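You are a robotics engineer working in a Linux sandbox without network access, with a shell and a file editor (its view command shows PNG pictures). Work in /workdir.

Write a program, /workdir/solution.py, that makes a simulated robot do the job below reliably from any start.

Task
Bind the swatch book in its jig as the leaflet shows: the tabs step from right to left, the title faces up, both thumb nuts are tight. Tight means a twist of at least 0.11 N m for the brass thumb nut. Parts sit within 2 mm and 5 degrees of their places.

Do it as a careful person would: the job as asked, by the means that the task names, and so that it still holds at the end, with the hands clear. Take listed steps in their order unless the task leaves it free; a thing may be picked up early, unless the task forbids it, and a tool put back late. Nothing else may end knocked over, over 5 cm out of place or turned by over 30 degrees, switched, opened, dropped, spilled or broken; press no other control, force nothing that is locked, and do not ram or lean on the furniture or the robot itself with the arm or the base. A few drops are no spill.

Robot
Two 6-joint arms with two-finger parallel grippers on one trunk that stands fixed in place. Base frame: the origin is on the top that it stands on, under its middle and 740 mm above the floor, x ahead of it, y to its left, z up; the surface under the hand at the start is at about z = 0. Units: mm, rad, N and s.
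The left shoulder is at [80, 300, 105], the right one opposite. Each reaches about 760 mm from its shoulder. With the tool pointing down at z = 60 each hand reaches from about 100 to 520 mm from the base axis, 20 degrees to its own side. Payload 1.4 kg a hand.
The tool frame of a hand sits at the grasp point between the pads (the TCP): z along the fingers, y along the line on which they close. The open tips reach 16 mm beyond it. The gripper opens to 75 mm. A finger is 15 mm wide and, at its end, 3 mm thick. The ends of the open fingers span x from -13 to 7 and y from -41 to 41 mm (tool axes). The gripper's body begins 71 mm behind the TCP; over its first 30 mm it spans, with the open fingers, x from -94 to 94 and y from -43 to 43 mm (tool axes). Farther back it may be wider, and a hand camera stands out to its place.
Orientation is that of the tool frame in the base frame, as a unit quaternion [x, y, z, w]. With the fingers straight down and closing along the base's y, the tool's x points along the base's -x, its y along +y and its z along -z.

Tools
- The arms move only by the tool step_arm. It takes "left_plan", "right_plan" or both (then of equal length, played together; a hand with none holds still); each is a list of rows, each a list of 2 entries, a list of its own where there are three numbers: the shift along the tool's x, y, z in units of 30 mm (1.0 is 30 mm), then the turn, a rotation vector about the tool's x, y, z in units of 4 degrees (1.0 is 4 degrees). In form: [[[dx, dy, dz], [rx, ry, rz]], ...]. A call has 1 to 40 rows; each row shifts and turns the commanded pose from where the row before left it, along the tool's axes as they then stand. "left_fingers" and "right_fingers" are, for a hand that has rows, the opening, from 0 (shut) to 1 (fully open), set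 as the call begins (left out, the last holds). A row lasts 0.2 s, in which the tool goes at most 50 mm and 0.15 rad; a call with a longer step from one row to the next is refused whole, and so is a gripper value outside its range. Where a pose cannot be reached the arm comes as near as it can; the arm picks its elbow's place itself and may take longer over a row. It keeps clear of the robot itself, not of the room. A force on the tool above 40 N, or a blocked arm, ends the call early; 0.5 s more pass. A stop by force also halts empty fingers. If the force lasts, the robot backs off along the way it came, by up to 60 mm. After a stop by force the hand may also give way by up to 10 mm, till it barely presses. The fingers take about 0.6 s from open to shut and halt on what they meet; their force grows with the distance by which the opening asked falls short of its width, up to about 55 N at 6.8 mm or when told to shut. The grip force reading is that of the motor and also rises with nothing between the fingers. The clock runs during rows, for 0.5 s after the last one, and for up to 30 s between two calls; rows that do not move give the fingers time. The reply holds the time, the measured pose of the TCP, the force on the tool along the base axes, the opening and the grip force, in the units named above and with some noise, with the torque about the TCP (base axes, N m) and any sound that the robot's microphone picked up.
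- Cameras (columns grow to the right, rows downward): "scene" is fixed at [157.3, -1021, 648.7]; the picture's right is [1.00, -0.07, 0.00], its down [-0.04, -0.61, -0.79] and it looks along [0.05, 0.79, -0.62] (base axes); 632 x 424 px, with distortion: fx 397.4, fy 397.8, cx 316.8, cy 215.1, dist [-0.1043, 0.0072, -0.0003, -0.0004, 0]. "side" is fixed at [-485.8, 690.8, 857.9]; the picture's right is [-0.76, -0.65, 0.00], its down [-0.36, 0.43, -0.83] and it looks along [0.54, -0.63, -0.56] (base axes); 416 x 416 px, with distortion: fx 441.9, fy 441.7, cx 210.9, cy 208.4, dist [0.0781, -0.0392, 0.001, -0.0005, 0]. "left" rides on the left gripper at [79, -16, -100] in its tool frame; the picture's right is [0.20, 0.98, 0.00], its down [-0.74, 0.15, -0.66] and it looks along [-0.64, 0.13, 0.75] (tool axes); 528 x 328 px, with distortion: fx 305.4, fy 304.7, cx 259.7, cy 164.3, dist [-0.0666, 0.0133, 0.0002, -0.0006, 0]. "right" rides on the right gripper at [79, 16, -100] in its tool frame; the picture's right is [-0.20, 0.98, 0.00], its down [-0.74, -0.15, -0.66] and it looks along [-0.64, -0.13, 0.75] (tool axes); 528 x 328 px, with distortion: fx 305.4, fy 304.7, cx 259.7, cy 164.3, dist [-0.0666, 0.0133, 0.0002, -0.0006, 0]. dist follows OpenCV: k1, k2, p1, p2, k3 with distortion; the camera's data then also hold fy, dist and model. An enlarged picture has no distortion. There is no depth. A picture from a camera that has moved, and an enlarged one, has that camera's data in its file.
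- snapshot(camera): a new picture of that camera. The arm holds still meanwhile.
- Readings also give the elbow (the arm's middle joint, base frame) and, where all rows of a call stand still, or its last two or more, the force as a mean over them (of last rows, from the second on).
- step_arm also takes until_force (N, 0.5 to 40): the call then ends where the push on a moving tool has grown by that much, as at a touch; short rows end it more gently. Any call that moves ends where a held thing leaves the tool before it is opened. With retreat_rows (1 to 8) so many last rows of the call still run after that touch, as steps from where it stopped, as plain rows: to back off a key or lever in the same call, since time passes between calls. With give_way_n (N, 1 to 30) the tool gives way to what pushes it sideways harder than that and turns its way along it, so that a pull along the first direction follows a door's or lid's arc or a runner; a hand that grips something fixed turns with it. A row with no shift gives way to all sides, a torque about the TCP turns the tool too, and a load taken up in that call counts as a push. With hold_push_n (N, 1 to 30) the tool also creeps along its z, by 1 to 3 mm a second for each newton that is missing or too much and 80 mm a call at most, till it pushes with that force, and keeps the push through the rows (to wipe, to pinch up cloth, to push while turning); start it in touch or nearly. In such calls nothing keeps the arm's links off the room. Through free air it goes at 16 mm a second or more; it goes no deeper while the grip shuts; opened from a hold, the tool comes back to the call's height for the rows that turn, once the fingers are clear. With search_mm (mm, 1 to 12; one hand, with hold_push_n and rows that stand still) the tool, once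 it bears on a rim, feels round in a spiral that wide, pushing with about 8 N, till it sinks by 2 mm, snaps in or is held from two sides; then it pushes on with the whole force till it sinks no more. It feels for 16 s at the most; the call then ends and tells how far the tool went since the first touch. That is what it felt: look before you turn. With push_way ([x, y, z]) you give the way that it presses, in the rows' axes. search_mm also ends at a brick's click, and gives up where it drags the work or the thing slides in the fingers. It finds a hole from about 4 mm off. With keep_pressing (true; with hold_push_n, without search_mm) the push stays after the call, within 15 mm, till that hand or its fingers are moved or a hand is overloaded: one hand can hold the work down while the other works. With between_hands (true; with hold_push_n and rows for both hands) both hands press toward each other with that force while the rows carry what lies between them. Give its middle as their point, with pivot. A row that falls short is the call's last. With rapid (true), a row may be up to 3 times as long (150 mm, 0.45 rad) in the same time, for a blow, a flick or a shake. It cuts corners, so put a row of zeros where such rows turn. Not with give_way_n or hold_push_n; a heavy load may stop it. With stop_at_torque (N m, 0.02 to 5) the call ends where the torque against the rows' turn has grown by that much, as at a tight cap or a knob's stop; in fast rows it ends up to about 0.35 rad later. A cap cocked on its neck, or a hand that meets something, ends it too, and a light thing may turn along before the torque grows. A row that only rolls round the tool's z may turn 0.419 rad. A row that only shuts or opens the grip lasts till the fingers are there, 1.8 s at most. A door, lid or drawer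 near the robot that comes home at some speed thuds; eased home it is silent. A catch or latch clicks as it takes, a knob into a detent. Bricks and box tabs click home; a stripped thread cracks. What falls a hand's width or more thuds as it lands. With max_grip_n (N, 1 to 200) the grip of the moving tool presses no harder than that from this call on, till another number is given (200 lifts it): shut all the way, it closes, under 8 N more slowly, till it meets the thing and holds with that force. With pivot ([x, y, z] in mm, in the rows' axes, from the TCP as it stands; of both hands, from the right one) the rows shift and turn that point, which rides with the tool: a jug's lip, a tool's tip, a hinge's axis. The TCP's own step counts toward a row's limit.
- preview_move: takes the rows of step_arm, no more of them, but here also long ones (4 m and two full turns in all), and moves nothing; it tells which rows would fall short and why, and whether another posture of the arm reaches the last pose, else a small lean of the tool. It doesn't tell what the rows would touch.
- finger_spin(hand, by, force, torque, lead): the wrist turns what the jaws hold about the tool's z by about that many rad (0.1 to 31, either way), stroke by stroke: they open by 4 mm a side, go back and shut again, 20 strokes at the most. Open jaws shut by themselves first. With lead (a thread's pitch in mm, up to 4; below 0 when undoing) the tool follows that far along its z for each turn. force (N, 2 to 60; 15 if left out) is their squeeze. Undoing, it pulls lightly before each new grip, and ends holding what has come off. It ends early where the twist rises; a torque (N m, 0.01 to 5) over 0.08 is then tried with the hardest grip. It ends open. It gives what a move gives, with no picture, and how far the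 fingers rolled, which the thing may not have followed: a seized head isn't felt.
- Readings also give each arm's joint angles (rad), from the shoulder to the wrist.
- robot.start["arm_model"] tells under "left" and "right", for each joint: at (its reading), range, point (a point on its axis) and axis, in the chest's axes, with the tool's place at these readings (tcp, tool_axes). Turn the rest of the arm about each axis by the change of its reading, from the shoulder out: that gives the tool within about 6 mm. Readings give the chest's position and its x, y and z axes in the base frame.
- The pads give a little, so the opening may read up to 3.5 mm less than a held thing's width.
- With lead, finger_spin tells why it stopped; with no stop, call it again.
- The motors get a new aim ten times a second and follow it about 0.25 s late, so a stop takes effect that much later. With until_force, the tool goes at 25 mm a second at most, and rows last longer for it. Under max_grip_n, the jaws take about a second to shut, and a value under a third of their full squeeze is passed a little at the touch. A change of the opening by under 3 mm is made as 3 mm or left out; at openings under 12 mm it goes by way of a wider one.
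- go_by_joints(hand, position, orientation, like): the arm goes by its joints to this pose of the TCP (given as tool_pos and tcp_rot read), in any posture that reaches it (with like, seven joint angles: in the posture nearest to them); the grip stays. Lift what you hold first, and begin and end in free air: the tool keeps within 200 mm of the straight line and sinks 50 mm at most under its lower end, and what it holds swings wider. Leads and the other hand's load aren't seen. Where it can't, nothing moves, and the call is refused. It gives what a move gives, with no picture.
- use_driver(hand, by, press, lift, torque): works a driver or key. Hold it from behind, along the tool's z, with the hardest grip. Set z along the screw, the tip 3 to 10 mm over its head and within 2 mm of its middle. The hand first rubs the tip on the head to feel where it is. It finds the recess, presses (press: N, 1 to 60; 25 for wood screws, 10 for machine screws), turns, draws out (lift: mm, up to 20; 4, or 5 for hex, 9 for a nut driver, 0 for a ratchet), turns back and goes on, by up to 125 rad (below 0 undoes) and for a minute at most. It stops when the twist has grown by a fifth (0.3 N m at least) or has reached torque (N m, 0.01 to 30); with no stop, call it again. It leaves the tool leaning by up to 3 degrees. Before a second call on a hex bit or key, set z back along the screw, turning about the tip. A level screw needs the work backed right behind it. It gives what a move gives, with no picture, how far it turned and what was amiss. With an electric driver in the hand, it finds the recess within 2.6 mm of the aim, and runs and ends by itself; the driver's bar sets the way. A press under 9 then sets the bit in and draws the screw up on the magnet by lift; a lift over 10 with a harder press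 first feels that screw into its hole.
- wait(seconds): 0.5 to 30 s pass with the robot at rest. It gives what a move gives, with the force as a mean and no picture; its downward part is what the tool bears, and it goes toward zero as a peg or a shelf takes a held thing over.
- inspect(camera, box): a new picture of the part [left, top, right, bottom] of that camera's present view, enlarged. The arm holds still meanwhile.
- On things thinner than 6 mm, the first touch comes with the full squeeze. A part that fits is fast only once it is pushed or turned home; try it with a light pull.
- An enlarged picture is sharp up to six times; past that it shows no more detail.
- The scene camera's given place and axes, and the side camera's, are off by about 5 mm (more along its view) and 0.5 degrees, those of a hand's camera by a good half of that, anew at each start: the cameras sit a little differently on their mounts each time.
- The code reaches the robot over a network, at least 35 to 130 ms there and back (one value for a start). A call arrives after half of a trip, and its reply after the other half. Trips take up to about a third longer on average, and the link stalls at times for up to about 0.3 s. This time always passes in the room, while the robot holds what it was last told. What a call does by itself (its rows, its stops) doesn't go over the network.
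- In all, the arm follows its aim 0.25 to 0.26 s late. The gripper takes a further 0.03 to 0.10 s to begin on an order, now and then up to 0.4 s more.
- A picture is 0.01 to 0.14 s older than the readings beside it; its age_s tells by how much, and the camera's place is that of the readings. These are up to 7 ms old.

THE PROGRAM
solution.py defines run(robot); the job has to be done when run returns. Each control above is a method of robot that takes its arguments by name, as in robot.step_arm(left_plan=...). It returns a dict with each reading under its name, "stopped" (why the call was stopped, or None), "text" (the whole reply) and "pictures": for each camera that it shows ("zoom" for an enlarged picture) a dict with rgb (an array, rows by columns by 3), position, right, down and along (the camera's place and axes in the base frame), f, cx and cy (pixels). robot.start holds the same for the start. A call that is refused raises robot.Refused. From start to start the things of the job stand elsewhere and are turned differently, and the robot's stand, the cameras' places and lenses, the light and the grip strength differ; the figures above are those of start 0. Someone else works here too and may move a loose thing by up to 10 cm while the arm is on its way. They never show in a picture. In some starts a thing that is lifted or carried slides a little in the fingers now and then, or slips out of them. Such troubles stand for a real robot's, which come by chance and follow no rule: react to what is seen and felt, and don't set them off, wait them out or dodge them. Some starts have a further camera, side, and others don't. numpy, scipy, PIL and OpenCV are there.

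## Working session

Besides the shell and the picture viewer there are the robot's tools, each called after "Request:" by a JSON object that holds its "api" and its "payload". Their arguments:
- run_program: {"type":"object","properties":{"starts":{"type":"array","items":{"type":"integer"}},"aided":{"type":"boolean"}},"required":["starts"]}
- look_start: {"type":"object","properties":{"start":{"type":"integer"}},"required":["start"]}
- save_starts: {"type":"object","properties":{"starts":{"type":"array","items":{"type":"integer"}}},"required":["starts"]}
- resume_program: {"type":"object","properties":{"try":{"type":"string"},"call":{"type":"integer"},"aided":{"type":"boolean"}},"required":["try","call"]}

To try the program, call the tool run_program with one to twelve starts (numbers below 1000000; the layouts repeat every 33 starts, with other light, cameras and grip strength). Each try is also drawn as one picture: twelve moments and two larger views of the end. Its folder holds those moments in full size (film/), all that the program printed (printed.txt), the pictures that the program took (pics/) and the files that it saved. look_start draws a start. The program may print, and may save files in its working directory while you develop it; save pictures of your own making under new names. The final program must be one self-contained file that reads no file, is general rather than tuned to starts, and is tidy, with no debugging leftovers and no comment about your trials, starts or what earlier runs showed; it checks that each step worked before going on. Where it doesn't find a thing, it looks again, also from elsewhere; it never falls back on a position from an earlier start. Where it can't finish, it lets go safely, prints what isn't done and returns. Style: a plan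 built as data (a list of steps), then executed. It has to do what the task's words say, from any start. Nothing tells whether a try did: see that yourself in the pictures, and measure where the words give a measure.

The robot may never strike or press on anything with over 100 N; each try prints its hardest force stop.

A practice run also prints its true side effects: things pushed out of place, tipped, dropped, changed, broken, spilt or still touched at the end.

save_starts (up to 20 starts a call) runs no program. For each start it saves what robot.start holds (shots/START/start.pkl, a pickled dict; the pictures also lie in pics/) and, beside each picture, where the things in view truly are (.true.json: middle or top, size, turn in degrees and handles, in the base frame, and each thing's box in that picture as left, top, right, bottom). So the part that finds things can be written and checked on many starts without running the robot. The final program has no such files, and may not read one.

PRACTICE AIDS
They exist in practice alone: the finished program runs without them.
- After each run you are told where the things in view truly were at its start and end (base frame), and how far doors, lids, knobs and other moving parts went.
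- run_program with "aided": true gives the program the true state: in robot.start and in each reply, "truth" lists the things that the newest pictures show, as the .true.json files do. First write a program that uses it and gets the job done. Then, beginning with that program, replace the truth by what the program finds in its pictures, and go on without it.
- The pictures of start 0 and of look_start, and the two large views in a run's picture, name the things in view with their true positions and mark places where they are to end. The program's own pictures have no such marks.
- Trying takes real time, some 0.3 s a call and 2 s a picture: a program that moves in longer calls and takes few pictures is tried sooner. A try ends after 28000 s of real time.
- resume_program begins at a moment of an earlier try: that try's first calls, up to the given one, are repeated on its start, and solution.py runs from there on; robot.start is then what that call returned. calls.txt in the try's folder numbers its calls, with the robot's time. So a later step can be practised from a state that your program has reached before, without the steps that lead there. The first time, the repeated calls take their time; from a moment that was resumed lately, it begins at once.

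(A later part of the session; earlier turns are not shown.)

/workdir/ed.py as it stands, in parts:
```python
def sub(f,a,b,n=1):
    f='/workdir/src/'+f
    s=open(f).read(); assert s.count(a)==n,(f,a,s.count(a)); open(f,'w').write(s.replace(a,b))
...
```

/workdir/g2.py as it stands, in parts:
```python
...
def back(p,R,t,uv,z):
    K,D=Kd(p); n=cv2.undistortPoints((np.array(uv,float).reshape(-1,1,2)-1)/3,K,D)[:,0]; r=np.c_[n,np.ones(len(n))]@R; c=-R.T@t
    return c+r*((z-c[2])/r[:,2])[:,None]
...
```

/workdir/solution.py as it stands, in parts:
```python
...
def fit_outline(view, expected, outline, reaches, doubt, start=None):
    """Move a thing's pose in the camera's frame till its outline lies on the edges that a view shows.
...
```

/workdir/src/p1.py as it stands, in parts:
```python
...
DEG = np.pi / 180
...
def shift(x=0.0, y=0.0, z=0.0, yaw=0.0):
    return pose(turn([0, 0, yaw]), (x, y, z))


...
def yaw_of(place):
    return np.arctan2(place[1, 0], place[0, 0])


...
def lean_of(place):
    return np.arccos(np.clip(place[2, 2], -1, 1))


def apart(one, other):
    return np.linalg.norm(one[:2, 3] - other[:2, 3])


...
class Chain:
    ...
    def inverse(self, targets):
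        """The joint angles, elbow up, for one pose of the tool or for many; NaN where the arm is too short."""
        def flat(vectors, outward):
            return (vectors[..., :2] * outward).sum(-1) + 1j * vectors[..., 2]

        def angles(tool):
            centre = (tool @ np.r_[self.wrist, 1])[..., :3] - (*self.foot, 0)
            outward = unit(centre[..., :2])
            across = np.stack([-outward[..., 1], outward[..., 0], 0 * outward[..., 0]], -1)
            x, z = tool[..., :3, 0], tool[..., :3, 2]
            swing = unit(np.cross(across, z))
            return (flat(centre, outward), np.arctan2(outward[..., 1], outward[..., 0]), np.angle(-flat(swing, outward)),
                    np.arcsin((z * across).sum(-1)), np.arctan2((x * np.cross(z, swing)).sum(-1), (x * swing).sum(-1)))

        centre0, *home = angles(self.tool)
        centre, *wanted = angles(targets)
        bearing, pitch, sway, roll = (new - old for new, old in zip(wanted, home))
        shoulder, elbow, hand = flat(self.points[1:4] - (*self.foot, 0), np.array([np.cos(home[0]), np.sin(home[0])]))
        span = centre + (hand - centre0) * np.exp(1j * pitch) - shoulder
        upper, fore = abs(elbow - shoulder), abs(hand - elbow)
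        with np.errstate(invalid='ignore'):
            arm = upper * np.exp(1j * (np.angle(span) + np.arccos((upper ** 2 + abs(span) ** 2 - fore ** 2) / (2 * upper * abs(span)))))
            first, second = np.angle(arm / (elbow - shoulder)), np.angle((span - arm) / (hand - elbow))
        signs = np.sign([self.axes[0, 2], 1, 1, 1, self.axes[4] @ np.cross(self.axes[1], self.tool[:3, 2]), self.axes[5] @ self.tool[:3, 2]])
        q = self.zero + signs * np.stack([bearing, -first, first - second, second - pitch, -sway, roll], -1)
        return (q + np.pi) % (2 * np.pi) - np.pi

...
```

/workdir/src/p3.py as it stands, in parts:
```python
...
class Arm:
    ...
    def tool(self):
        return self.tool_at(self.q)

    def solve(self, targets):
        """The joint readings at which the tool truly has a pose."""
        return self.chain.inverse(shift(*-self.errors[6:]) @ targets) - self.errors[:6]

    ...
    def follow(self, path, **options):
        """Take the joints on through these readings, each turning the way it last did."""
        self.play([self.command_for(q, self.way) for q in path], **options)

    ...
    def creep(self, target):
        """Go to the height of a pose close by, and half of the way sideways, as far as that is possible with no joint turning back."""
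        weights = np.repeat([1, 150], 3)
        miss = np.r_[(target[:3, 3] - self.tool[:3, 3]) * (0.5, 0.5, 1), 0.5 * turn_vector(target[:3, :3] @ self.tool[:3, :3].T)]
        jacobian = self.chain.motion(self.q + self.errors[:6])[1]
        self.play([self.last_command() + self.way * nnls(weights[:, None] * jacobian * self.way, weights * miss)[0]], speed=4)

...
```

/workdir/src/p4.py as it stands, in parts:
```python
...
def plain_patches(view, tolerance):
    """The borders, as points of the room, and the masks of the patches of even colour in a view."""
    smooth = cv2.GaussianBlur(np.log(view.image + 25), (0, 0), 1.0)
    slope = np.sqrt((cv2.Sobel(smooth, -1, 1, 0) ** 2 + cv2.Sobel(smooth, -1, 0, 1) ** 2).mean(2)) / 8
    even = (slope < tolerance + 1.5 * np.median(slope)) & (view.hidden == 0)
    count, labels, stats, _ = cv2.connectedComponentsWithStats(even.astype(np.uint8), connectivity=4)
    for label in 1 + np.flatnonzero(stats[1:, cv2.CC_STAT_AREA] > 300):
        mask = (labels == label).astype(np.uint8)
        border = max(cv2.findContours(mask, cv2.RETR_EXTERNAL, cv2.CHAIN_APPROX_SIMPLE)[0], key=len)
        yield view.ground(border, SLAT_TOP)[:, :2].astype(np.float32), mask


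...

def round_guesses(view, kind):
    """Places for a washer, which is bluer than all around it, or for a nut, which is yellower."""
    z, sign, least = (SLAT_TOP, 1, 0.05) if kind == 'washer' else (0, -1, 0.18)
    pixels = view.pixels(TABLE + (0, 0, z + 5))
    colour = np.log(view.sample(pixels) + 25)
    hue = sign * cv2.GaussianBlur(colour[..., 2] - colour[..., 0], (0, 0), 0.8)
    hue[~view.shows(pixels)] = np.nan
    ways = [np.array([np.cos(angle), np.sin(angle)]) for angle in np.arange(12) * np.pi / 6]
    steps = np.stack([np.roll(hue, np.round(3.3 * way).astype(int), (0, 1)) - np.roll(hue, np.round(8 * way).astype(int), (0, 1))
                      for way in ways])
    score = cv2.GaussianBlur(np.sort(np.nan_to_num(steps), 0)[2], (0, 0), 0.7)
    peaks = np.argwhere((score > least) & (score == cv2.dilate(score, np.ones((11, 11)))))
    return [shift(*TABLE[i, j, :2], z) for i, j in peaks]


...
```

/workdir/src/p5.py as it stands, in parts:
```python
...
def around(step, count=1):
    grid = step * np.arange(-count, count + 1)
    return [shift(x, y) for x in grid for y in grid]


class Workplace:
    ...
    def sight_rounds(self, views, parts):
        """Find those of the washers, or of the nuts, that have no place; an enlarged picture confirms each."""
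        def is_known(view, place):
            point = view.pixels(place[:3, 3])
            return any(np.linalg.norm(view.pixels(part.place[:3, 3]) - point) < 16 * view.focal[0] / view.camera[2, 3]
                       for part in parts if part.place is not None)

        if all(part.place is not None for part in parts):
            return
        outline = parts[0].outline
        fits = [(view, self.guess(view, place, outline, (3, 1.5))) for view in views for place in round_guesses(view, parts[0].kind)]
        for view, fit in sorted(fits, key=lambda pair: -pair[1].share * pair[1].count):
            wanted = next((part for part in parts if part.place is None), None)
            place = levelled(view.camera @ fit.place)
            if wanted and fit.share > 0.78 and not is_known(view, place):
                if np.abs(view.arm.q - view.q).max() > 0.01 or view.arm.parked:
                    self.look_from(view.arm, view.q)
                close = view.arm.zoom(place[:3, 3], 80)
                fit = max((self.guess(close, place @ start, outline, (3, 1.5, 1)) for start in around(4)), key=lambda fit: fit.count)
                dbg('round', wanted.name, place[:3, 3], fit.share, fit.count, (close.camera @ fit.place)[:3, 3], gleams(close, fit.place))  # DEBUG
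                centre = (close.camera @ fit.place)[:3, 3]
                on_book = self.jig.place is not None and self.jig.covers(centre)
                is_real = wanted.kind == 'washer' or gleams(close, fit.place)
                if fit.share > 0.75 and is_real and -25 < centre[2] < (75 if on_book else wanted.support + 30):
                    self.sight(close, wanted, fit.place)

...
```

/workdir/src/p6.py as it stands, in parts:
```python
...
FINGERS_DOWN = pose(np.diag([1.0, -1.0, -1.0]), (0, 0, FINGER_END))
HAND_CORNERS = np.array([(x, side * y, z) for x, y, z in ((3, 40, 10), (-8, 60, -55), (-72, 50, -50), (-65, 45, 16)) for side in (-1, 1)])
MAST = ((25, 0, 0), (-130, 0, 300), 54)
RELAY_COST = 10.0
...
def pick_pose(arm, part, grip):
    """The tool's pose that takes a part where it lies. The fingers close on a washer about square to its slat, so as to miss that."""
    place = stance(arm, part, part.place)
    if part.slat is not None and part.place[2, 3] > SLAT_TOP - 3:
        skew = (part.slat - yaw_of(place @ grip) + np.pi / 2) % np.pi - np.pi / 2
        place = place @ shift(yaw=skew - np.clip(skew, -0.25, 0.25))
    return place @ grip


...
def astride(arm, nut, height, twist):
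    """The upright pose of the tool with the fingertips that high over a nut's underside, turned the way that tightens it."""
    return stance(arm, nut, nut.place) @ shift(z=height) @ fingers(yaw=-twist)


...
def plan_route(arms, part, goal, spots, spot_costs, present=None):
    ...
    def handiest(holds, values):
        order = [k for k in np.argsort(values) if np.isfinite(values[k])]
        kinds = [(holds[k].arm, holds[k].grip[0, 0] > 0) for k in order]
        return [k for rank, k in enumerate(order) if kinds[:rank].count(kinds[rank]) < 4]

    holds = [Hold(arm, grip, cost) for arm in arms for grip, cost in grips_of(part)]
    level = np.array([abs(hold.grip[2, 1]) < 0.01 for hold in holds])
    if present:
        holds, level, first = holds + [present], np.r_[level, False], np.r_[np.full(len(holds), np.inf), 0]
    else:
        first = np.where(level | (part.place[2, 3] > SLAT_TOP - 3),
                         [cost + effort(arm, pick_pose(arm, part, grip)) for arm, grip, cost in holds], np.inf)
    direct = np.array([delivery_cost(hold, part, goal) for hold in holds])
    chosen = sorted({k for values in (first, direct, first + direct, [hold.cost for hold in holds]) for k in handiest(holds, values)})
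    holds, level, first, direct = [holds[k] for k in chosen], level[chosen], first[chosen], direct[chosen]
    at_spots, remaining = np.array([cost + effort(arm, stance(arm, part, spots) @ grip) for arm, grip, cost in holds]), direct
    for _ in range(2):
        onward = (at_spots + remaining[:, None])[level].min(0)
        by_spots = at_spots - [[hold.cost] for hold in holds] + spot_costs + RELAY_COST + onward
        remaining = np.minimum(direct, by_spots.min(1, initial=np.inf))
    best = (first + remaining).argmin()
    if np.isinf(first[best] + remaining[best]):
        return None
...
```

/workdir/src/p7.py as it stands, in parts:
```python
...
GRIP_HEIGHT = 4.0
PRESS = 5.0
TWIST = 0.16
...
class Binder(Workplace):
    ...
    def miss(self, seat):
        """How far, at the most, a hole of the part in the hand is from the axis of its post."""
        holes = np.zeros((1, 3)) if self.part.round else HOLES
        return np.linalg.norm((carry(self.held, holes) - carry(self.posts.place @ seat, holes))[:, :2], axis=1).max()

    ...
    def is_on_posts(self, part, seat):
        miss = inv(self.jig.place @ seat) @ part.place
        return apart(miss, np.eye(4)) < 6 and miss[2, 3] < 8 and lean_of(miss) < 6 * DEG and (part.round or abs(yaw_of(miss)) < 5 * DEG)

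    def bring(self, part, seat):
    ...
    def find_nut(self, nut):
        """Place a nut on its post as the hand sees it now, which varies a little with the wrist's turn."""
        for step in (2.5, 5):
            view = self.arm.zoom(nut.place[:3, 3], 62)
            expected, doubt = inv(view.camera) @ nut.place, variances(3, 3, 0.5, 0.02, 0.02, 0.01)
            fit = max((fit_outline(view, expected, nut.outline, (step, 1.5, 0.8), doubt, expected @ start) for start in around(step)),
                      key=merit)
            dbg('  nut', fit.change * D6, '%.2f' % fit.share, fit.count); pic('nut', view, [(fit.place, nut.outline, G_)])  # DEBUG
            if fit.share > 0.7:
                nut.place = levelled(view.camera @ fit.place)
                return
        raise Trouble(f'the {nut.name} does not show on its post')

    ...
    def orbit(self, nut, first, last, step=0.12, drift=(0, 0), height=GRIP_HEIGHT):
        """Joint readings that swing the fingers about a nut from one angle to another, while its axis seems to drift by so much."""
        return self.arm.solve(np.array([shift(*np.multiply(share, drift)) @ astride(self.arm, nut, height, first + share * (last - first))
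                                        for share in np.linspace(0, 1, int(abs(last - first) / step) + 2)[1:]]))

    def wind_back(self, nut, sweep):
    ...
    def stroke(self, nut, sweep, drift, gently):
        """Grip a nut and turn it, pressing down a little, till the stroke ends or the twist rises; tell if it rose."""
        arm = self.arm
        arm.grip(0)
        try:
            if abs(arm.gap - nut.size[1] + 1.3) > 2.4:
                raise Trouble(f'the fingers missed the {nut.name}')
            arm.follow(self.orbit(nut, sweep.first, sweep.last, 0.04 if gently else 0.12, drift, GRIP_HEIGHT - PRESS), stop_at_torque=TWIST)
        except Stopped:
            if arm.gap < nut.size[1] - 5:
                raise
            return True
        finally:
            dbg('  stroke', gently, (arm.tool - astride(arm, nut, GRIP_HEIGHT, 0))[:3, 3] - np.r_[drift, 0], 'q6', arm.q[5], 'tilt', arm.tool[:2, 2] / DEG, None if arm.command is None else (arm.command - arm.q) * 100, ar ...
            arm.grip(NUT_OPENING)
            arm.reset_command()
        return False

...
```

```bash
cd /workdir && cat > fix15.py <<'E'
from ed import *
sub('p1.py',"""            arm = upper * np.exp(1j * (np.angle(span) + np.arccos((upper ** 2 + abs(span) ** 2 - fore ** 2) / (2 * upper * abs(span)))))
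""","""            raised = np.arccos((upper ** 2 + abs(span) ** 2 - fore ** 2) / (2 * upper * abs(span)))
            arm = upper * np.exp(1j * (np.angle(span) + raised))
""")
sub('p1.py',"""        signs = np.sign([self.axes[0, 2], 1, 1, 1, self.axes[4] @ np.cross(self.axes[1], self.tool[:3, 2]), self.axes[5] @ self.tool[:3, 2]])
""","""        along = self.tool[:3, 2]
        signs = np.sign([self.axes[0, 2], 1, 1, 1, self.axes[4] @ np.cross(self.axes[1], along), self.axes[5] @ along])
""")
sub('p3.py',"Go to the height of a pose close by, and half of the way sideways, as far as that is possible with no joint turning back.","Go to the height of a pose close by, and half of the way sideways, as nearly as can be with no joint turning back.")
sub('p4.py',"count, labels, stats, _ =","_, labels, stats, _ =")
sub('p5.py',"""        outline = parts[0].outline
""","""        kind, outline = parts[0].kind, parts[0].outline
""")
sub('p5.py',"round_guesses(view, parts[0].kind)","round_guesses(view, kind)")
sub('p5.py',"wanted.kind == 'washer'","kind == 'washer'")
sub('p5.py',"for start in around(4)), key=lambda fit: fit.count)","for start in around(4)),\n                          key=lambda fit: fit.count)")
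sub('p6.py',"(-65, 45, 16)) for side in (-1, 1)])","(-65, 45, 16))\n                         for side in (-1, 1)])")
sub('p6.py',"The fingers close on a washer about square to its slat, so as to miss that.","The fingers close on a washer about square to its slat, to miss that.")
sub('p6.py',"""    chosen = sorted({k for values in (first, direct, first + direct, [hold.cost for hold in holds]) for k in handiest(holds, values)})
""","""    rankings = first, direct, first + direct, [hold.cost for hold in holds]
    chosen = sorted({k for values in rankings for k in handiest(holds, values)})
""")
sub('p7.py',"""        return apart(miss, np.eye(4)) < 6 and miss[2, 3] < 8 and lean_of(miss) < 6 * DEG and (part.round or abs(yaw_of(miss)) < 5 * DEG)
""","""        is_square = lean_of(miss) < 6 * DEG and (part.round or abs(yaw_of(miss)) < 5 * DEG)
        return is_square and apart(miss, np.eye(4)) < 6 and miss[2, 3] < 8
""")
sub('p7.py',"""            fit = max((fit_outline(view, expected, nut.outline, (step, 1.5, 0.8), doubt, expected @ start) for start in around(step)),
                      key=merit)
""","""            fit = max((fit_outline(view, expected, nut.outline, (step, 1.5, 0.8), doubt, expected @ start)
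                       for start in around(step)), key=merit)
""")
sub('p7.py',"""        return self.arm.solve(np.array([shift(*np.multiply(share, drift)) @ astride(self.arm, nut, height, first + share * (last - first))
                                        for share in np.linspace(0, 1, int(abs(last - first) / step) + 2)[1:]]))
""","""        tools = [shift(*np.multiply(share, drift)) @ astride(self.arm, nut, height, first + share * (last - first))
                 for share in np.linspace(0, 1, int(abs(last - first) / step) + 2)[1:]]
        return self.arm.solve(np.array(tools))
""")
sub('p7.py',"""            arm.follow(self.orbit(nut, sweep.first, sweep.last, 0.04 if gently else 0.12, drift, GRIP_HEIGHT - PRESS), stop_at_torque=TWIST)
""","""            path = self.orbit(nut, sweep.first, sweep.last, 0.04 if gently else 0.12, drift, GRIP_HEIGHT - PRESS)
            arm.follow(path, stop_at_torque=TWIST)
""")
E
python3 fix15.py && python3 fin.py && cp -r src src_bak9 && cp solution.py final_a.py && python3 plantest.py 20 31 19
```

```text
undefined []
unused ['_', 'JOINTS'] ['run']
washer_outline {'eye'}
1697 lines; longest 132 3 []
20 -181 bla:Rt-8 pur:R blu:Rt24 tea:R25t8 gre:R25 yel:Rt-8c20 ora:R67t16rR red:R whi:R-25t-16rR fro:R25t16 fir:R sec:Rt43R fir:R[-1.8 0.1] sec:R[-1.8 0.1] 7s
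31 -220 bla:R-13t-8c19 pur:R-13t-8c20 blu:R-13t-8c21 tea:Rt8R-13t-8c21 gre:R-25t-8c4 yel:Rc17 ora:Rc17 red:R-13t-8 whi:Rc17 fro:R25t16R-13t-8 fir:Ry43 sec:Ry-43 fir:Ry-43[-1.8 0.2] sec:Ry-43[0.3 1.2] 6s
19 -220 bla:R pur:R blu:R tea:R-13t-8 gre:R25 yel:LR ora:R-13 red:R whi:R fro:LR fir:Rt8 sec:R fir:R[-1.7 0.1] sec:R[-1.8 0.2] 6s
```

Request:
{"api": "run_program", "payload": {"starts": [151,185,163,123,124,125,127,129,131,192,128,140]}}

```text
start 151: the program ran to its end; ended at 2194 s after 1238 calls; force stops 0; side effects: none; picture: runs/050_start151/film.png
truly, at the start (base frame, mm): black swatch board middle [189.0, -554.0, 14.0], turned -157.0 degrees; purple swatch board middle [257.0, 143.0, 14.0], turned 164.0 degrees; blue swatch board middle [330.0, -419.0, 14.0], turned 22.0 degrees; teal swatch board middle [427.0, 82.0, 14.0], turned -15.0 degrees; green swatch board middle [158.0, -474.0, 14.0], turned -159.0 degrees; yellow swatch board middle [281.0, 226.0, 14.0], turned 166.0 degrees; orange swatch board middle [361.0, -500.0, 14.0], turned 19.0 degrees; red swatch board middle [230.0, 49.0, 14.0], turned -18.0 degrees; white swatch board middle [225.0, -645.0, 14.0], turned 20.0 degrees; brown front cover middle [452.0, 171.0, 14.0], turned -18.0 degrees; silver washer middle [357.0, 19.0, 14.0], turned -106.0 degrees; silver washer middle [344.0, -592.0, 14.0], turned -69.0 degrees; brass thumb nut middle [405.0, -193.0, 6.0], turned 78.0 degrees; brass thumb nut middle [437.0, -276.0, 6.0], turned -157.0 degrees; back cover middle [264.0, -220.0, 30.0], turned -90.0 degrees; slatted rest middle [342.0, 113.0, 6.0], turned -106.0 degrees
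truly, at the end (base frame, mm): black swatch board middle [264.0, -220.0, 12.0], turned -90.0 degrees; purple swatch board middle [264.0, -220.0, 15.0], turned -90.0 degrees; blue swatch board middle [263.0, -220.0, 18.0], turned -90.0 degrees; teal swatch board middle [263.0, -221.0, 21.0], turned -90.0 degrees; green swatch board middle [263.0, -220.0, 24.0], turned -90.0 degrees; yellow swatch board middle [263.0, -220.0, 27.0], turned -90.0 degrees; orange swatch board middle [263.0, -220.0, 30.0], turned -90.0 degrees; red swatch board middle [264.0, -219.0, 33.0], turned -90.0 degrees; white swatch board middle [264.0, -219.0, 36.0], turned -90.0 degrees; brown front cover middle [269.0, -220.0, 39.0], turned -90.0 degrees; silver washer middle [280.0, -180.0, 45.0], turned -130.0 degrees; silver washer middle [273.0, -193.0, 42.0], turned 4.0 degrees; brass thumb nut middle [405.0, -193.0, 6.0], turned 78.0 degrees; brass thumb nut middle [437.0, -276.0, 6.0], turned -157.0 degrees; slatted rest middle [275.0, -527.0, 6.0], turned -69.0 degrees; green furniture middle [220.0, 675.0, 6.0], turned -2.0 degrees
first washer, attempt 1: the first washer does not show on the posts
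second washer, attempt 1: the second washer is not to be seen
second washer, attempt 2: the second washer is not to be seen
second washer, attempt 3: the second washer is not to be seen
second washer, attempt 4: the second washer is not to be seen
second washer, attempt 5: the second washer is not to be seen
second washer, attempt 6: the second washer is not to be seen
second washer, attempt 7: the second washer is not to be seen
second washer, attempt 8: the second washer is not to be seen
second washer, attempt 9: the second washer is not to be seen
second washer, attempt 10: the second washer is not to be seen
Not done: second washer, first nut, second nut

start 185: the program ran to its end; ended at 1979 s after 1018 calls; force stops 0; side effects: none; picture: runs/050_start185/film.png
truly, at the start (base frame, mm): black swatch board middle [527.0, -463.0, 14.0], turned -129.0 degrees; purple swatch board middle [165.0, 20.0, 14.0], turned -139.0 degrees; blue swatch board middle [591.0, -278.0, 14.0], turned 50.0 degrees; teal swatch board middle [308.0, 129.0, 14.0], turned 42.0 degrees; green swatch board middle [463.0, -406.0, 14.0], turned -131.0 degrees; yellow swatch board middle [108.0, 84.0, 14.0], turned -137.0 degrees; orange swatch board middle [655.0, -335.0, 14.0], turned 47.0 degrees; red swatch board middle [229.0, -54.0, 14.0], turned 39.0 degrees; white swatch board middle [601.0, -527.0, 14.0], turned 48.0 degrees; brown front cover middle [248.0, 198.0, 14.0], turned 39.0 degrees; silver washer middle [323.0, 36.0, 14.0], turned -49.0 degrees; silver washer middle [683.0, -426.0, 14.0], turned -41.0 degrees; brass thumb nut middle [443.0, -98.0, 6.0], turned -34.0 degrees; brass thumb nut middle [495.0, -199.0, 6.0], turned -99.0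 degrees; binding post carton middle [339.0, 453.0, 30.0], turned -48.0 degrees; slatted rest middle [236.0, 74.0, 6.0], turned -49.0 degrees
truly, at the end (base frame, mm): black swatch board middle [343.0, -181.0, 12.0], turned -45.0 degrees; purple swatch board middle [343.0, -181.0, 15.0], turned -45.0 degrees; blue swatch board middle [343.0, -181.0, 18.0], turned -45.0 degrees; teal swatch board middle [342.0, -180.0, 21.0], turned -45.0 degrees; green swatch board middle [343.0, -181.0, 24.0], turned -46.0 degrees; yellow swatch board middle [343.0, -181.0, 27.0], turned -45.0 degrees; orange swatch board middle [343.0, -182.0, 30.0], turned -45.0 degrees; red swatch board middle [343.0, -181.0, 33.0], turned -45.0 degrees; white swatch board middle [343.0, -181.0, 36.0], turned -45.0 degrees; brown front cover middle [347.0, -176.0, 39.0], turned -45.0 degrees; silver washer middle [382.0, -198.0, 43.0], turned -149.0 degrees; silver washer middle [326.0, -142.0, 43.0], turned 15.0 degrees; brass thumb nut middle [382.0, -198.0, 51.0], turned -50.0 degrees; brass thumb nut middle [326.0, -142.0, 51.0], turned -94.0 degrees; binding post carton middle [339.0, 453.0, 30.0], turned -48.0 degrees; spare type carton middle [88.0, 697.0, 25.0], turned -49.0 degrees
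black board, attempt 1: the black board is not where it was
red board, attempt 1: the red board is not where it was
first washer, attempt 1: the first washer is not where it was
The book is bound.

start 163: the program ran to its end; ended at 2032 s after 1059 calls; force stops 0; side effects: none; picture: runs/050_start163/film.png
truly, at the start (base frame, mm): black swatch board middle [43.0, -544.0, 14.0], turned -170.0 degrees; purple swatch board middle [171.0, 35.0, 14.0], turned -171.0 degrees; blue swatch board middle [211.0, -445.0, 14.0], turned 9.0 degrees; teal swatch board middle [351.0, 51.0, 14.0], turned 10.0 degrees; green swatch board middle [31.0, -459.0, 14.0], turned -172.0 degrees; yellow swatch board middle [158.0, 120.0, 14.0], turned -169.0 degrees; orange swatch board middle [222.0, -530.0, 14.0], turned 6.0 degrees; red swatch board middle [186.0, -62.0, 14.0], turned 7.0 degrees; white swatch board middle [57.0, -641.0, 14.0], turned 7.0 degrees; brown front cover middle [337.0, 142.0, 14.0], turned 7.0 degrees; silver washer middle [314.0, -35.0, 14.0], turned -81.0 degrees; brass thumb nut middle [350.0, -159.0, 6.0], turned 72.0 degrees; brass thumb nut middle [300.0, -202.0, 6.0], turned -115.0 degrees; leaflet middle [549.0, -221.0, 133.0], turned -90.0 degrees; binding post carton middle [610.0, 230.0, 30.0], turned -93.0 degrees; back cover middle [164.0, -220.0, 30.0], turned -90.0 degrees
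truly, at the end (base frame, mm): black swatch board middle [164.0, -220.0, 12.0], turned -91.0 degrees; purple swatch board middle [164.0, -220.0, 15.0], turned -90.0 degrees; blue swatch board middle [164.0, -219.0, 18.0], turned -91.0 degrees; teal swatch board middle [164.0, -220.0, 21.0], turned -91.0 degrees; green swatch board middle [164.0, -220.0, 24.0], turned -91.0 degrees; yellow swatch board middle [164.0, -220.0, 27.0], turned -91.0 degrees; orange swatch board middle [164.0, -220.0, 30.0], turned -91.0 degrees; red swatch board middle [165.0, -220.0, 33.0], turned -90.0 degrees; white swatch board middle [165.0, -220.0, 36.0], turned -90.0 degrees; brown front cover middle [171.0, -220.0, 39.0], turned -90.0 degrees; silver washer middle [180.0, -180.0, 43.0], turned -129.0 degrees; silver washer middle [180.0, -261.0, 43.0], turned -13.0 degrees; brass thumb nut middle [180.0, -260.0, 51.0], turned 48.0 degrees; brass thumb nut middle [180.0, -180.0, 51.0], turned -114.0 degrees; slatted rest middle [133.0, -537.0, 6.0], turned -82.0 degrees; green furniture middle [120.0, 675.0, 6.0], turned -2.0 degrees
green board, attempt 1: the right arm fell short
The book is bound.

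start 123: the program ran to its end; ended at 1925 s after 952 calls; force stops 0; side effects: none; picture: runs/050_start123/film.png
truly, at the start (base frame, mm): black swatch board middle [271.0, -270.0, 14.0], turned -172.0 degrees; purple swatch board middle [245.0, 325.0, 14.0], turned 172.0 degrees; blue swatch board middle [443.0, -179.0, 14.0], turned 7.0 degrees; teal swatch board middle [422.0, 289.0, 14.0], turned -7.0 degrees; green swatch board middle [263.0, -185.0, 14.0], turned -174.0 degrees; yellow swatch board middle [257.0, 411.0, 14.0], turned 174.0 degrees; orange swatch board middle [451.0, -264.0, 14.0], turned 4.0 degrees; red swatch board middle [231.0, 228.0, 14.0], turned -10.0 degrees; white swatch board middle [281.0, -368.0, 14.0], turned 5.0 degrees; brown front cover middle [434.0, 380.0, 14.0], turned -10.0 degrees; silver washer middle [361.0, 216.0, 14.0], turned -98.0 degrees; silver washer middle [410.0, -349.0, 14.0], turned -84.0 degrees; brass thumb nut middle [392.0, -12.0, 6.0], turned -145.0 degrees; brass thumb nut middle [351.0, -70.0, 6.0], turned 162.0 degrees; slatted rest middle [333.0, 307.0, 6.0], turned -98.0 degrees; slatted rest middle [361.0, -267.0, 6.0], turned -84.0 degrees
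truly, at the end (base frame, mm): black swatch board middle [264.0, -20.0, 12.0], turned -90.0 degrees; purple swatch board middle [265.0, -20.0, 15.0], turned -90.0 degrees; blue swatch board middle [264.0, -20.0, 18.0], turned -90.0 degrees; teal swatch board middle [264.0, -20.0, 21.0], turned -90.0 degrees; green swatch board middle [264.0, -20.0, 24.0], turned -90.0 degrees; yellow swatch board middle [264.0, -20.0, 27.0], turned -90.0 degrees; orange swatch board middle [264.0, -20.0, 30.0], turned -90.0 degrees; red swatch board middle [265.0, -20.0, 33.0], turned -90.0 degrees; white swatch board middle [265.0, -20.0, 36.0], turned -90.0 degrees; brown front cover middle [271.0, -20.0, 39.0], turned -90.0 degrees; silver washer middle [279.0, -60.0, 43.0], turned -71.0 degrees; silver washer middle [281.0, 20.0, 43.0], turned 45.0 degrees; brass thumb nut middle [280.0, -60.0, 51.0], turned -179.0 degrees; brass thumb nut middle [280.0, 20.0, 51.0], turned 172.0 degrees; slatted rest middle [333.0, 307.0, 6.0], turned -98.0 degrees; slatted rest middle [361.0, -267.0, 6.0], turned -84.0 degrees
The book is bound.

start 124: the program ran to its end; ended at 1724 s after 858 calls; force stops 0; side effects: none; picture: runs/050_start124/film.png
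truly, at the start (base frame, mm): black swatch board middle [178.0, -532.0, 14.0], turned -179.0 degrees; purple swatch board middle [233.0, 83.0, 14.0], turned -166.0 degrees; blue swatch board middle [359.0, -461.0, 14.0], turned 0.0 degrees; teal swatch board middle [410.0, 116.0, 14.0], turned 15.0 degrees; green swatch board middle [179.0, -446.0, 14.0], turned 179.0 degrees; yellow swatch board middle [211.0, 166.0, 14.0], turned -164.0 degrees; orange swatch board middle [358.0, -547.0, 14.0], turned -3.0 degrees; red swatch board middle [257.0, -12.0, 14.0], turned 12.0 degrees; white swatch board middle [177.0, -630.0, 14.0], turned -2.0 degrees; brown front cover middle [388.0, 205.0, 14.0], turned 12.0 degrees; silver washer middle [382.0, 26.0, 14.0], turned -76.0 degrees; silver washer middle [307.0, -626.0, 14.0], turned -91.0 degrees; brass thumb nut middle [412.0, -226.0, 6.0], turned -137.0 degrees; brass thumb nut middle [331.0, -236.0, 6.0], turned 125.0 degrees; back cover middle [264.0, -220.0, 30.0], turned -90.0 degrees; slatted rest middle [322.0, 100.0, 6.0], turned -76.0 degrees
truly, at the end (base frame, mm): black swatch board middle [264.0, -220.0, 12.0], turned -89.0 degrees; purple swatch board middle [264.0, -220.0, 15.0], turned -89.0 degrees; blue swatch board middle [264.0, -221.0, 18.0], turned -90.0 degrees; teal swatch board middle [265.0, -220.0, 21.0], turned -89.0 degrees; green swatch board middle [264.0, -220.0, 24.0], turned -89.0 degrees; yellow swatch board middle [265.0, -220.0, 27.0], turned -90.0 degrees; orange swatch board middle [265.0, -220.0, 30.0], turned -89.0 degrees; red swatch board middle [264.0, -220.0, 33.0], turned -90.0 degrees; white swatch board middle [265.0, -220.0, 36.0], turned -90.0 degrees; brown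 front cover middle [271.0, -220.0, 39.0], turned -90.0 degrees; silver washer middle [281.0, -261.0, 43.0], turned -148.0 degrees; silver washer middle [280.0, -180.0, 43.0], turned 12.0 degrees; brass thumb nut middle [280.0, -260.0, 51.0], turned -152.0 degrees; brass thumb nut middle [280.0, -180.0, 51.0], turned 125.0 degrees; slatted rest middle [268.0, -539.0, 6.0], turned -91.0 degrees; green furniture middle [220.0, 675.0, 6.0], turned -2.0 degrees
The book is bound.

start 125: the program ran to its end; ended at 1831 s after 934 calls; force stops 0; side effects: none; picture: runs/050_start125/film.png
truly, at the start (base frame, mm): black swatch board middle [183.0, -491.0, 14.0], turned -169.0 degrees; purple swatch board middle [260.0, 88.0, 14.0], turned -177.0 degrees; blue swatch board middle [350.0, -390.0, 14.0], turned 10.0 degrees; teal swatch board middle [440.0, 85.0, 14.0], turned 4.0 degrees; green swatch board middle [170.0, -406.0, 14.0], turned -171.0 degrees; yellow swatch board middle [255.0, 174.0, 14.0], turned -175.0 degrees; orange swatch board middle [363.0, -475.0, 14.0], turned 7.0 degrees; red swatch board middle [264.0, -10.0, 14.0], turned 1.0 degrees; white swatch board middle [199.0, -588.0, 14.0], turned 8.0 degrees; brown front cover middle [436.0, 177.0, 14.0], turned 1.0 degrees; silver washer middle [326.0, -562.0, 14.0], turned -81.0 degrees; brass thumb nut middle [504.0, -141.0, 6.0], turned -35.0 degrees; brass thumb nut middle [422.0, -250.0, 6.0], turned -148.0 degrees; back cover middle [264.0, -220.0, 30.0], turned -90.0 degrees; slatted rest middle [350.0, 87.0, 6.0], turned -87.0 degrees; leaflet middle [640.0, -236.0, 133.0], turned -90.0 degrees
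truly, at the end (base frame, mm): black swatch board middle [264.0, -220.0, 12.0], turned -90.0 degrees; purple swatch board middle [264.0, -220.0, 15.0], turned -90.0 degrees; blue swatch board middle [264.0, -220.0, 18.0], turned -90.0 degrees; teal swatch board middle [264.0, -220.0, 21.0], turned -90.0 degrees; green swatch board middle [264.0, -219.0, 24.0], turned -90.0 degrees; yellow swatch board middle [264.0, -220.0, 27.0], turned -90.0 degrees; orange swatch board middle [264.0, -220.0, 30.0], turned -90.0 degrees; red swatch board middle [265.0, -220.0, 33.0], turned -89.0 degrees; white swatch board middle [265.0, -220.0, 36.0], turned -90.0 degrees; brown front cover middle [271.0, -220.0, 39.0], turned -90.0 degrees; silver washer middle [280.0, -260.0, 43.0], turned -157.0 degrees; silver washer middle [281.0, -180.0, 43.0], turned 13.0 degrees; brass thumb nut middle [280.0, -260.0, 51.0], turned -58.0 degrees; brass thumb nut middle [280.0, -180.0, 51.0], turned -133.0 degrees; slatted rest middle [273.0, -483.0, 6.0], turned -81.0 degrees; green furniture middle [220.0, 675.0, 6.0], turned -2.0 degrees
purple board, attempt 1: the purple board sticks on the posts
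The book is bound.

start 127: the program ran to its end; ended at 2017 s after 992 calls; force stops 0; side effects: none; picture: runs/050_start127/film.png
truly, at the start (base frame, mm): black swatch board middle [240.0, -281.0, 14.0], turned 174.0 degrees; purple swatch board middle [238.0, 311.0, 14.0], turned 165.0 degrees; blue swatch board middle [429.0, -232.0, 14.0], turned -7.0 degrees; teal swatch board middle [410.0, 254.0, 14.0], turned -14.0 degrees; green swatch board middle [252.0, -196.0, 14.0], turned 172.0 degrees; yellow swatch board middle [260.0, 394.0, 14.0], turned 167.0 degrees; orange swatch board middle [417.0, -317.0, 14.0], turned -10.0 degrees; red swatch board middle [214.0, 216.0, 14.0], turned -17.0 degrees; white swatch board middle [228.0, -378.0, 14.0], turned -9.0 degrees; brown front cover middle [433.0, 343.0, 14.0], turned -17.0 degrees; silver washer middle [341.0, 189.0, 14.0], turned -105.0 degrees; silver washer middle [357.0, -390.0, 14.0], turned -98.0 degrees; brass thumb nut middle [432.0, 37.0, 6.0], turned -67.0 degrees; brass thumb nut middle [369.0, 37.0, 6.0], turned -133.0 degrees; slatted rest middle [324.0, 282.0, 6.0], turned -105.0 degrees; slatted rest middle [329.0, -299.0, 6.0], turned -98.0 degrees
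truly, at the end (base frame, mm): black swatch board middle [264.0, 31.0, 12.0], turned -90.0 degrees; purple swatch board middle [264.0, 31.0, 15.0], turned -90.0 degrees; blue swatch board middle [264.0, 31.0, 18.0], turned -90.0 degrees; teal swatch board middle [264.0, 30.0, 21.0], turned -90.0 degrees; green swatch board middle [264.0, 31.0, 24.0], turned -90.0 degrees; yellow swatch board middle [263.0, 30.0, 27.0], turned -91.0 degrees; orange swatch board middle [264.0, 31.0, 30.0], turned -90.0 degrees; red swatch board middle [264.0, 30.0, 33.0], turned -90.0 degrees; white swatch board middle [263.0, 30.0, 36.0], turned -90.0 degrees; brown front cover middle [269.0, 31.0, 39.0], turned -90.0 degrees; silver washer middle [280.0, -10.0, 43.0], turned -64.0 degrees; silver washer middle [280.0, 70.0, 43.0], turned 44.0 degrees; brass thumb nut middle [280.0, 70.0, 51.0], turned -83.0 degrees; brass thumb nut middle [280.0, -10.0, 51.0], turned -159.0 degrees; slatted rest middle [329.0, -299.0, 6.0], turned -98.0 degrees; slatted rest middle [324.0, 282.0, 6.0], turned -105.0 degrees
purple board, attempt 1: the left arm was stopped: stopped in row 6 (left hand): the held thing left the tool; the commanded pose is now the measured one
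purple board, attempt 2: the fingers do not get down beside the purple board
purple board, attempt 3: the fingers do not get down beside the purple board
The book is bound.

start 129: the program ran to its end; ended at 1916 s after 941 calls; force stops 0; side effects: none; picture: runs/050_start129/film.png
truly, at the start (base frame, mm): black swatch board middle [186.0, -513.0, 14.0], turned 161.0 degrees; purple swatch board middle [260.0, 113.0, 14.0], turned 179.0 degrees; blue swatch board middle [381.0, -508.0, 14.0], turned -20.0 degrees; teal swatch board middle [440.0, 100.0, 14.0], turned 0.0 degrees; green swatch board middle [217.0, -433.0, 14.0], turned 159.0 degrees; yellow swatch board middle [261.0, 199.0, 14.0], turned -179.0 degrees; orange swatch board middle [350.0, -589.0, 14.0], turned -23.0 degrees; red swatch board middle [259.0, 15.0, 14.0], turned -3.0 degrees; white swatch board middle [151.0, -605.0, 14.0], turned -22.0 degrees; brown front cover middle [441.0, 192.0, 14.0], turned -3.0 degrees; silver washer middle [390.0, 20.0, 14.0], turned -91.0 degrees; silver washer middle [275.0, -646.0, 14.0], turned -111.0 degrees; brass thumb nut middle [327.0, -186.0, 6.0], turned -106.0 degrees; brass thumb nut middle [481.0, -257.0, 6.0], turned -108.0 degrees; back cover middle [264.0, -220.0, 30.0], turned -90.0 degrees; slatted rest middle [350.0, 106.0, 6.0], turned -91.0 degrees
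truly, at the end (base frame, mm): black swatch board middle [264.0, -220.0, 12.0], turned -89.0 degrees; purple swatch board middle [265.0, -220.0, 15.0], turned -90.0 degrees; blue swatch board middle [265.0, -221.0, 18.0], turned -90.0 degrees; teal swatch board middle [264.0, -220.0, 21.0], turned -90.0 degrees; green swatch board middle [265.0, -221.0, 24.0], turned -90.0 degrees; yellow swatch board middle [264.0, -221.0, 27.0], turned -90.0 degrees; orange swatch board middle [264.0, -221.0, 30.0], turned -90.0 degrees; red swatch board middle [265.0, -220.0, 33.0], turned -90.0 degrees; white swatch board middle [265.0, -220.0, 36.0], turned -90.0 degrees; brown front cover middle [270.0, -220.0, 39.0], turned -90.0 degrees; silver washer middle [280.0, -261.0, 43.0], turned -147.0 degrees; silver washer middle [281.0, -180.0, 43.0], turned 14.0 degrees; brass thumb nut middle [280.0, -260.0, 51.0], turned -134.0 degrees; brass thumb nut middle [280.0, -180.0, 51.0], turned -101.0 degrees; slatted rest middle [268.0, -551.0, 6.0], turned -111.0 degrees; green furniture middle [220.0, 675.0, 6.0], turned -2.0 degrees
teal board, attempt 1: the right arm was stopped: stopped in row 8 (right hand): the held thing left the tool; the commanded pose is now the measured one
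first nut, attempt 1: the first nut is not where it was
The book is bound.

start 131: the program ran to its end; ended at 1678 s after 854 calls; force stops 0; side effects: none; picture: runs/050_start131/film.png
truly, at the start (base frame, mm): black swatch board middle [188.0, -512.0, 14.0], turned 179.0 degrees; purple swatch board middle [243.0, 138.0, 14.0], turned 167.0 degrees; blue swatch board middle [372.0, -448.0, 14.0], turned -2.0 degrees; teal swatch board middle [415.0, 85.0, 14.0], turned -12.0 degrees; green swatch board middle [193.0, -426.0, 14.0], turned 177.0 degrees; yellow swatch board middle [262.0, 222.0, 14.0], turned 169.0 degrees; orange swatch board middle [367.0, -534.0, 14.0], turned -5.0 degrees; red swatch board middle [220.0, 43.0, 14.0], turned -15.0 degrees; white swatch board middle [183.0, -610.0, 14.0], turned -4.0 degrees; brown front cover middle [436.0, 175.0, 14.0], turned -15.0 degrees; silver washer middle [348.0, 19.0, 14.0], turned -103.0 degrees; silver washer middle [313.0, -611.0, 14.0], turned -93.0 degrees; brass thumb nut middle [456.0, -117.0, 6.0], turned -119.0 degrees; brass thumb nut middle [352.0, -240.0, 6.0], turned -12.0 degrees; back cover middle [264.0, -220.0, 30.0], turned -90.0 degrees; slatted rest middle [329.0, 112.0, 6.0], turned -103.0 degrees
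truly, at the end (base frame, mm): black swatch board middle [264.0, -221.0, 12.0], turned -90.0 degrees; purple swatch board middle [264.0, -221.0, 15.0], turned -90.0 degrees; blue swatch board middle [264.0, -220.0, 18.0], turned -90.0 degrees; teal swatch board middle [264.0, -221.0, 21.0], turned -90.0 degrees; green swatch board middle [264.0, -221.0, 24.0], turned -90.0 degrees; yellow swatch board middle [264.0, -221.0, 27.0], turned -90.0 degrees; orange swatch board middle [264.0, -220.0, 30.0], turned -89.0 degrees; red swatch board middle [264.0, -221.0, 33.0], turned -90.0 degrees; white swatch board middle [264.0, -221.0, 36.0], turned -90.0 degrees; brown front cover middle [270.0, -221.0, 39.0], turned -90.0 degrees; silver washer middle [281.0, -261.0, 43.0], turned -155.0 degrees; silver washer middle [280.0, -181.0, 43.0], turned 15.0 degrees; brass thumb nut middle [280.0, -180.0, 51.0], turned -125.0 degrees; brass thumb nut middle [280.0, -260.0, 51.0], turned -22.0 degrees; slatted rest middle [278.0, -523.0, 6.0], turned -93.0 degrees; green furniture middle [220.0, 675.0, 6.0], turned -2.0 degrees
The book is bound.

start 192: the program ran to its end; ended at 2042 s after 1002 calls; force stops 0; side effects: none; picture: runs/050_start192/film.png
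truly, at the start (base frame, mm): black swatch board middle [230.0, -270.0, 14.0], turned -174.0 degrees; purple swatch board middle [252.0, 345.0, 14.0], turned 168.0 degrees; blue swatch board middle [404.0, -184.0, 14.0], turned 5.0 degrees; teal swatch board middle [425.0, 295.0, 14.0], turned -11.0 degrees; green swatch board middle [224.0, -184.0, 14.0], turned -176.0 degrees; yellow swatch board middle [269.0, 429.0, 14.0], turned 170.0 degrees; orange swatch board middle [410.0, -269.0, 14.0], turned 2.0 degrees; red swatch board middle [231.0, 249.0, 14.0], turned -14.0 degrees; white swatch board middle [237.0, -368.0, 14.0], turned 3.0 degrees; brown front cover middle [444.0, 385.0, 14.0], turned -14.0 degrees; silver washer middle [359.0, 228.0, 14.0], turned -102.0 degrees; silver washer middle [366.0, -353.0, 14.0], turned -86.0 degrees; brass thumb nut middle [504.0, 5.0, 6.0], turned -105.0 degrees; brass thumb nut middle [382.0, 45.0, 6.0], turned 38.0 degrees; slatted rest middle [338.0, 320.0, 6.0], turned -102.0 degrees; slatted rest middle [320.0, -270.0, 6.0], turned -86.0 degrees
truly, at the end (base frame, mm): black swatch board middle [265.0, 30.0, 12.0], turned -90.0 degrees; purple swatch board middle [265.0, 30.0, 15.0], turned -90.0 degrees; blue swatch board middle [265.0, 30.0, 18.0], turned -90.0 degrees; teal swatch board middle [265.0, 30.0, 21.0], turned -90.0 degrees; green swatch board middle [265.0, 30.0, 24.0], turned -90.0 degrees; yellow swatch board middle [265.0, 30.0, 27.0], turned -90.0 degrees; orange swatch board middle [265.0, 31.0, 30.0], turned -90.0 degrees; red swatch board middle [265.0, 30.0, 33.0], turned -90.0 degrees; white swatch board middle [265.0, 30.0, 36.0], turned -90.0 degrees; brown front cover middle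 [271.0, 30.0, 39.0], turned -90.0 degrees; silver washer middle [280.0, -10.0, 43.0], turned 159.0 degrees; silver washer middle [281.0, 70.0, 43.0], turned 40.0 degrees; brass thumb nut middle [280.0, 70.0, 51.0], turned -31.0 degrees; brass thumb nut middle [280.0, -10.0, 51.0], turned 21.0 degrees; slatted rest middle [320.0, -270.0, 6.0], turned -86.0 degrees; slatted rest middle [338.0, 320.0, 6.0], turned -102.0 degrees
The book is bound.

start 128: the program ran to its end; ended at 2058 s after 1059 calls; force stops 0; side effects: none; picture: runs/050_start128/film.png
truly, at the start (base frame, mm): black swatch board middle [272.0, -437.0, 14.0], turned 180.0 degrees; purple swatch board middle [263.0, 186.0, 14.0], turned -165.0 degrees; blue swatch board middle [456.0, -371.0, 14.0], turned -1.0 degrees; teal swatch board middle [440.0, 223.0, 14.0], turned 16.0 degrees; green swatch board middle [276.0, -351.0, 14.0], turned 178.0 degrees; yellow swatch board middle [240.0, 269.0, 14.0], turned -163.0 degrees; orange swatch board middle [452.0, -457.0, 14.0], turned -4.0 degrees; red swatch board middle [289.0, 92.0, 14.0], turned 13.0 degrees; white swatch board middle [268.0, -535.0, 14.0], turned -3.0 degrees; brown front cover middle [416.0, 312.0, 14.0], turned 13.0 degrees; silver washer middle [413.0, 132.0, 14.0], turned -75.0 degrees; silver washer middle [398.0, -534.0, 14.0], turned -92.0 degrees; brass thumb nut middle [489.0, -40.0, 6.0], turned 11.0 degrees; brass thumb nut middle [408.0, -120.0, 6.0], turned -100.0 degrees; slatted rest middle [352.0, 205.0, 6.0], turned -75.0 degrees; slatted rest middle [362.0, -447.0, 6.0], turned -92.0 degrees
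truly, at the end (base frame, mm): black swatch board middle [264.0, -120.0, 12.0], turned -90.0 degrees; purple swatch board middle [265.0, -120.0, 15.0], turned -90.0 degrees; blue swatch board middle [265.0, -120.0, 18.0], turned -90.0 degrees; teal swatch board middle [265.0, -121.0, 21.0], turned -90.0 degrees; green swatch board middle [264.0, -121.0, 24.0], turned -90.0 degrees; yellow swatch board middle [264.0, -121.0, 27.0], turned -90.0 degrees; orange swatch board middle [265.0, -120.0, 30.0], turned -90.0 degrees; red swatch board middle [265.0, -121.0, 33.0], turned -90.0 degrees; white swatch board middle [265.0, -120.0, 36.0], turned -90.0 degrees; brown front cover middle [271.0, -120.0, 39.0], turned -90.0 degrees; silver washer middle [281.0, -161.0, 43.0], turned -117.0 degrees; silver washer middle [281.0, -81.0, 43.0], turned 28.0 degrees; brass thumb nut middle [280.0, -161.0, 51.0], turned -1.0 degrees; brass thumb nut middle [280.0, -81.0, 51.0], turned -88.0 degrees; slatted rest middle [362.0, -447.0, 6.0], turned -92.0 degrees; slatted rest middle [351.0, 205.0, 6.0], turned -75.0 degrees
teal board, attempt 1: the left arm was stopped: stopped in row 7 (left hand): the held thing left the tool; the commanded pose is now the measured one
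front cover, attempt 1: the front cover is not where it was
The book is bound.

start 140: the program ran to its end; ended at 1778 s after 885 calls; force stops 0; side effects: none; picture: runs/050_start140/film.png
truly, at the start (base frame, mm): black swatch board middle [133.0, -565.0, 14.0], turned -158.0 degrees; purple swatch board middle [228.0, 81.0, 14.0], turned 165.0 degrees; blue swatch board middle [278.0, -435.0, 14.0], turned 21.0 degrees; teal swatch board middle [399.0, 21.0, 14.0], turned -14.0 degrees; green swatch board middle [104.0, -484.0, 14.0], turned -160.0 degrees; yellow swatch board middle [251.0, 164.0, 14.0], turned 167.0 degrees; orange swatch board middle [307.0, -516.0, 14.0], turned 18.0 degrees; red swatch board middle [202.0, -14.0, 14.0], turned -17.0 degrees; white swatch board middle [166.0, -657.0, 14.0], turned 19.0 degrees; brown front cover middle [423.0, 110.0, 14.0], turned -17.0 degrees; silver washer middle [329.0, -43.0, 14.0], turned -105.0 degrees; silver washer middle [287.0, -608.0, 14.0], turned -70.0 degrees; brass thumb nut middle [394.0, -208.0, 6.0], turned -68.0 degrees; brass thumb nut middle [343.0, -215.0, 6.0], turned 136.0 degrees; back cover middle [264.0, -220.0, 30.0], turned -90.0 degrees; leaflet middle [645.0, -231.0, 133.0], turned -91.0 degrees
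truly, at the end (base frame, mm): black swatch board middle [264.0, -221.0, 12.0], turned -89.0 degrees; purple swatch board middle [264.0, -220.0, 15.0], turned -89.0 degrees; blue swatch board middle [265.0, -221.0, 18.0], turned -90.0 degrees; teal swatch board middle [264.0, -221.0, 21.0], turned -89.0 degrees; green swatch board middle [264.0, -221.0, 24.0], turned -90.0 degrees; yellow swatch board middle [264.0, -221.0, 27.0], turned -89.0 degrees; orange swatch board middle [264.0, -221.0, 30.0], turned -89.0 degrees; red swatch board middle [265.0, -221.0, 33.0], turned -89.0 degrees; white swatch board middle [264.0, -220.0, 36.0], turned -90.0 degrees; brown front cover middle [271.0, -220.0, 39.0], turned -89.0 degrees; silver washer middle [280.0, -261.0, 43.0], turned -157.0 degrees; silver washer middle [280.0, -180.0, 43.0], turned 13.0 degrees; brass thumb nut middle [280.0, -180.0, 51.0], turned -62.0 degrees; brass thumb nut middle [280.0, -260.0, 51.0], turned 112.0 degrees; slatted rest middle [220.0, -540.0, 6.0], turned -70.0 degrees; green furniture middle [220.0, 675.0, 6.0], turned -2.0 degrees
The book is bound.
```

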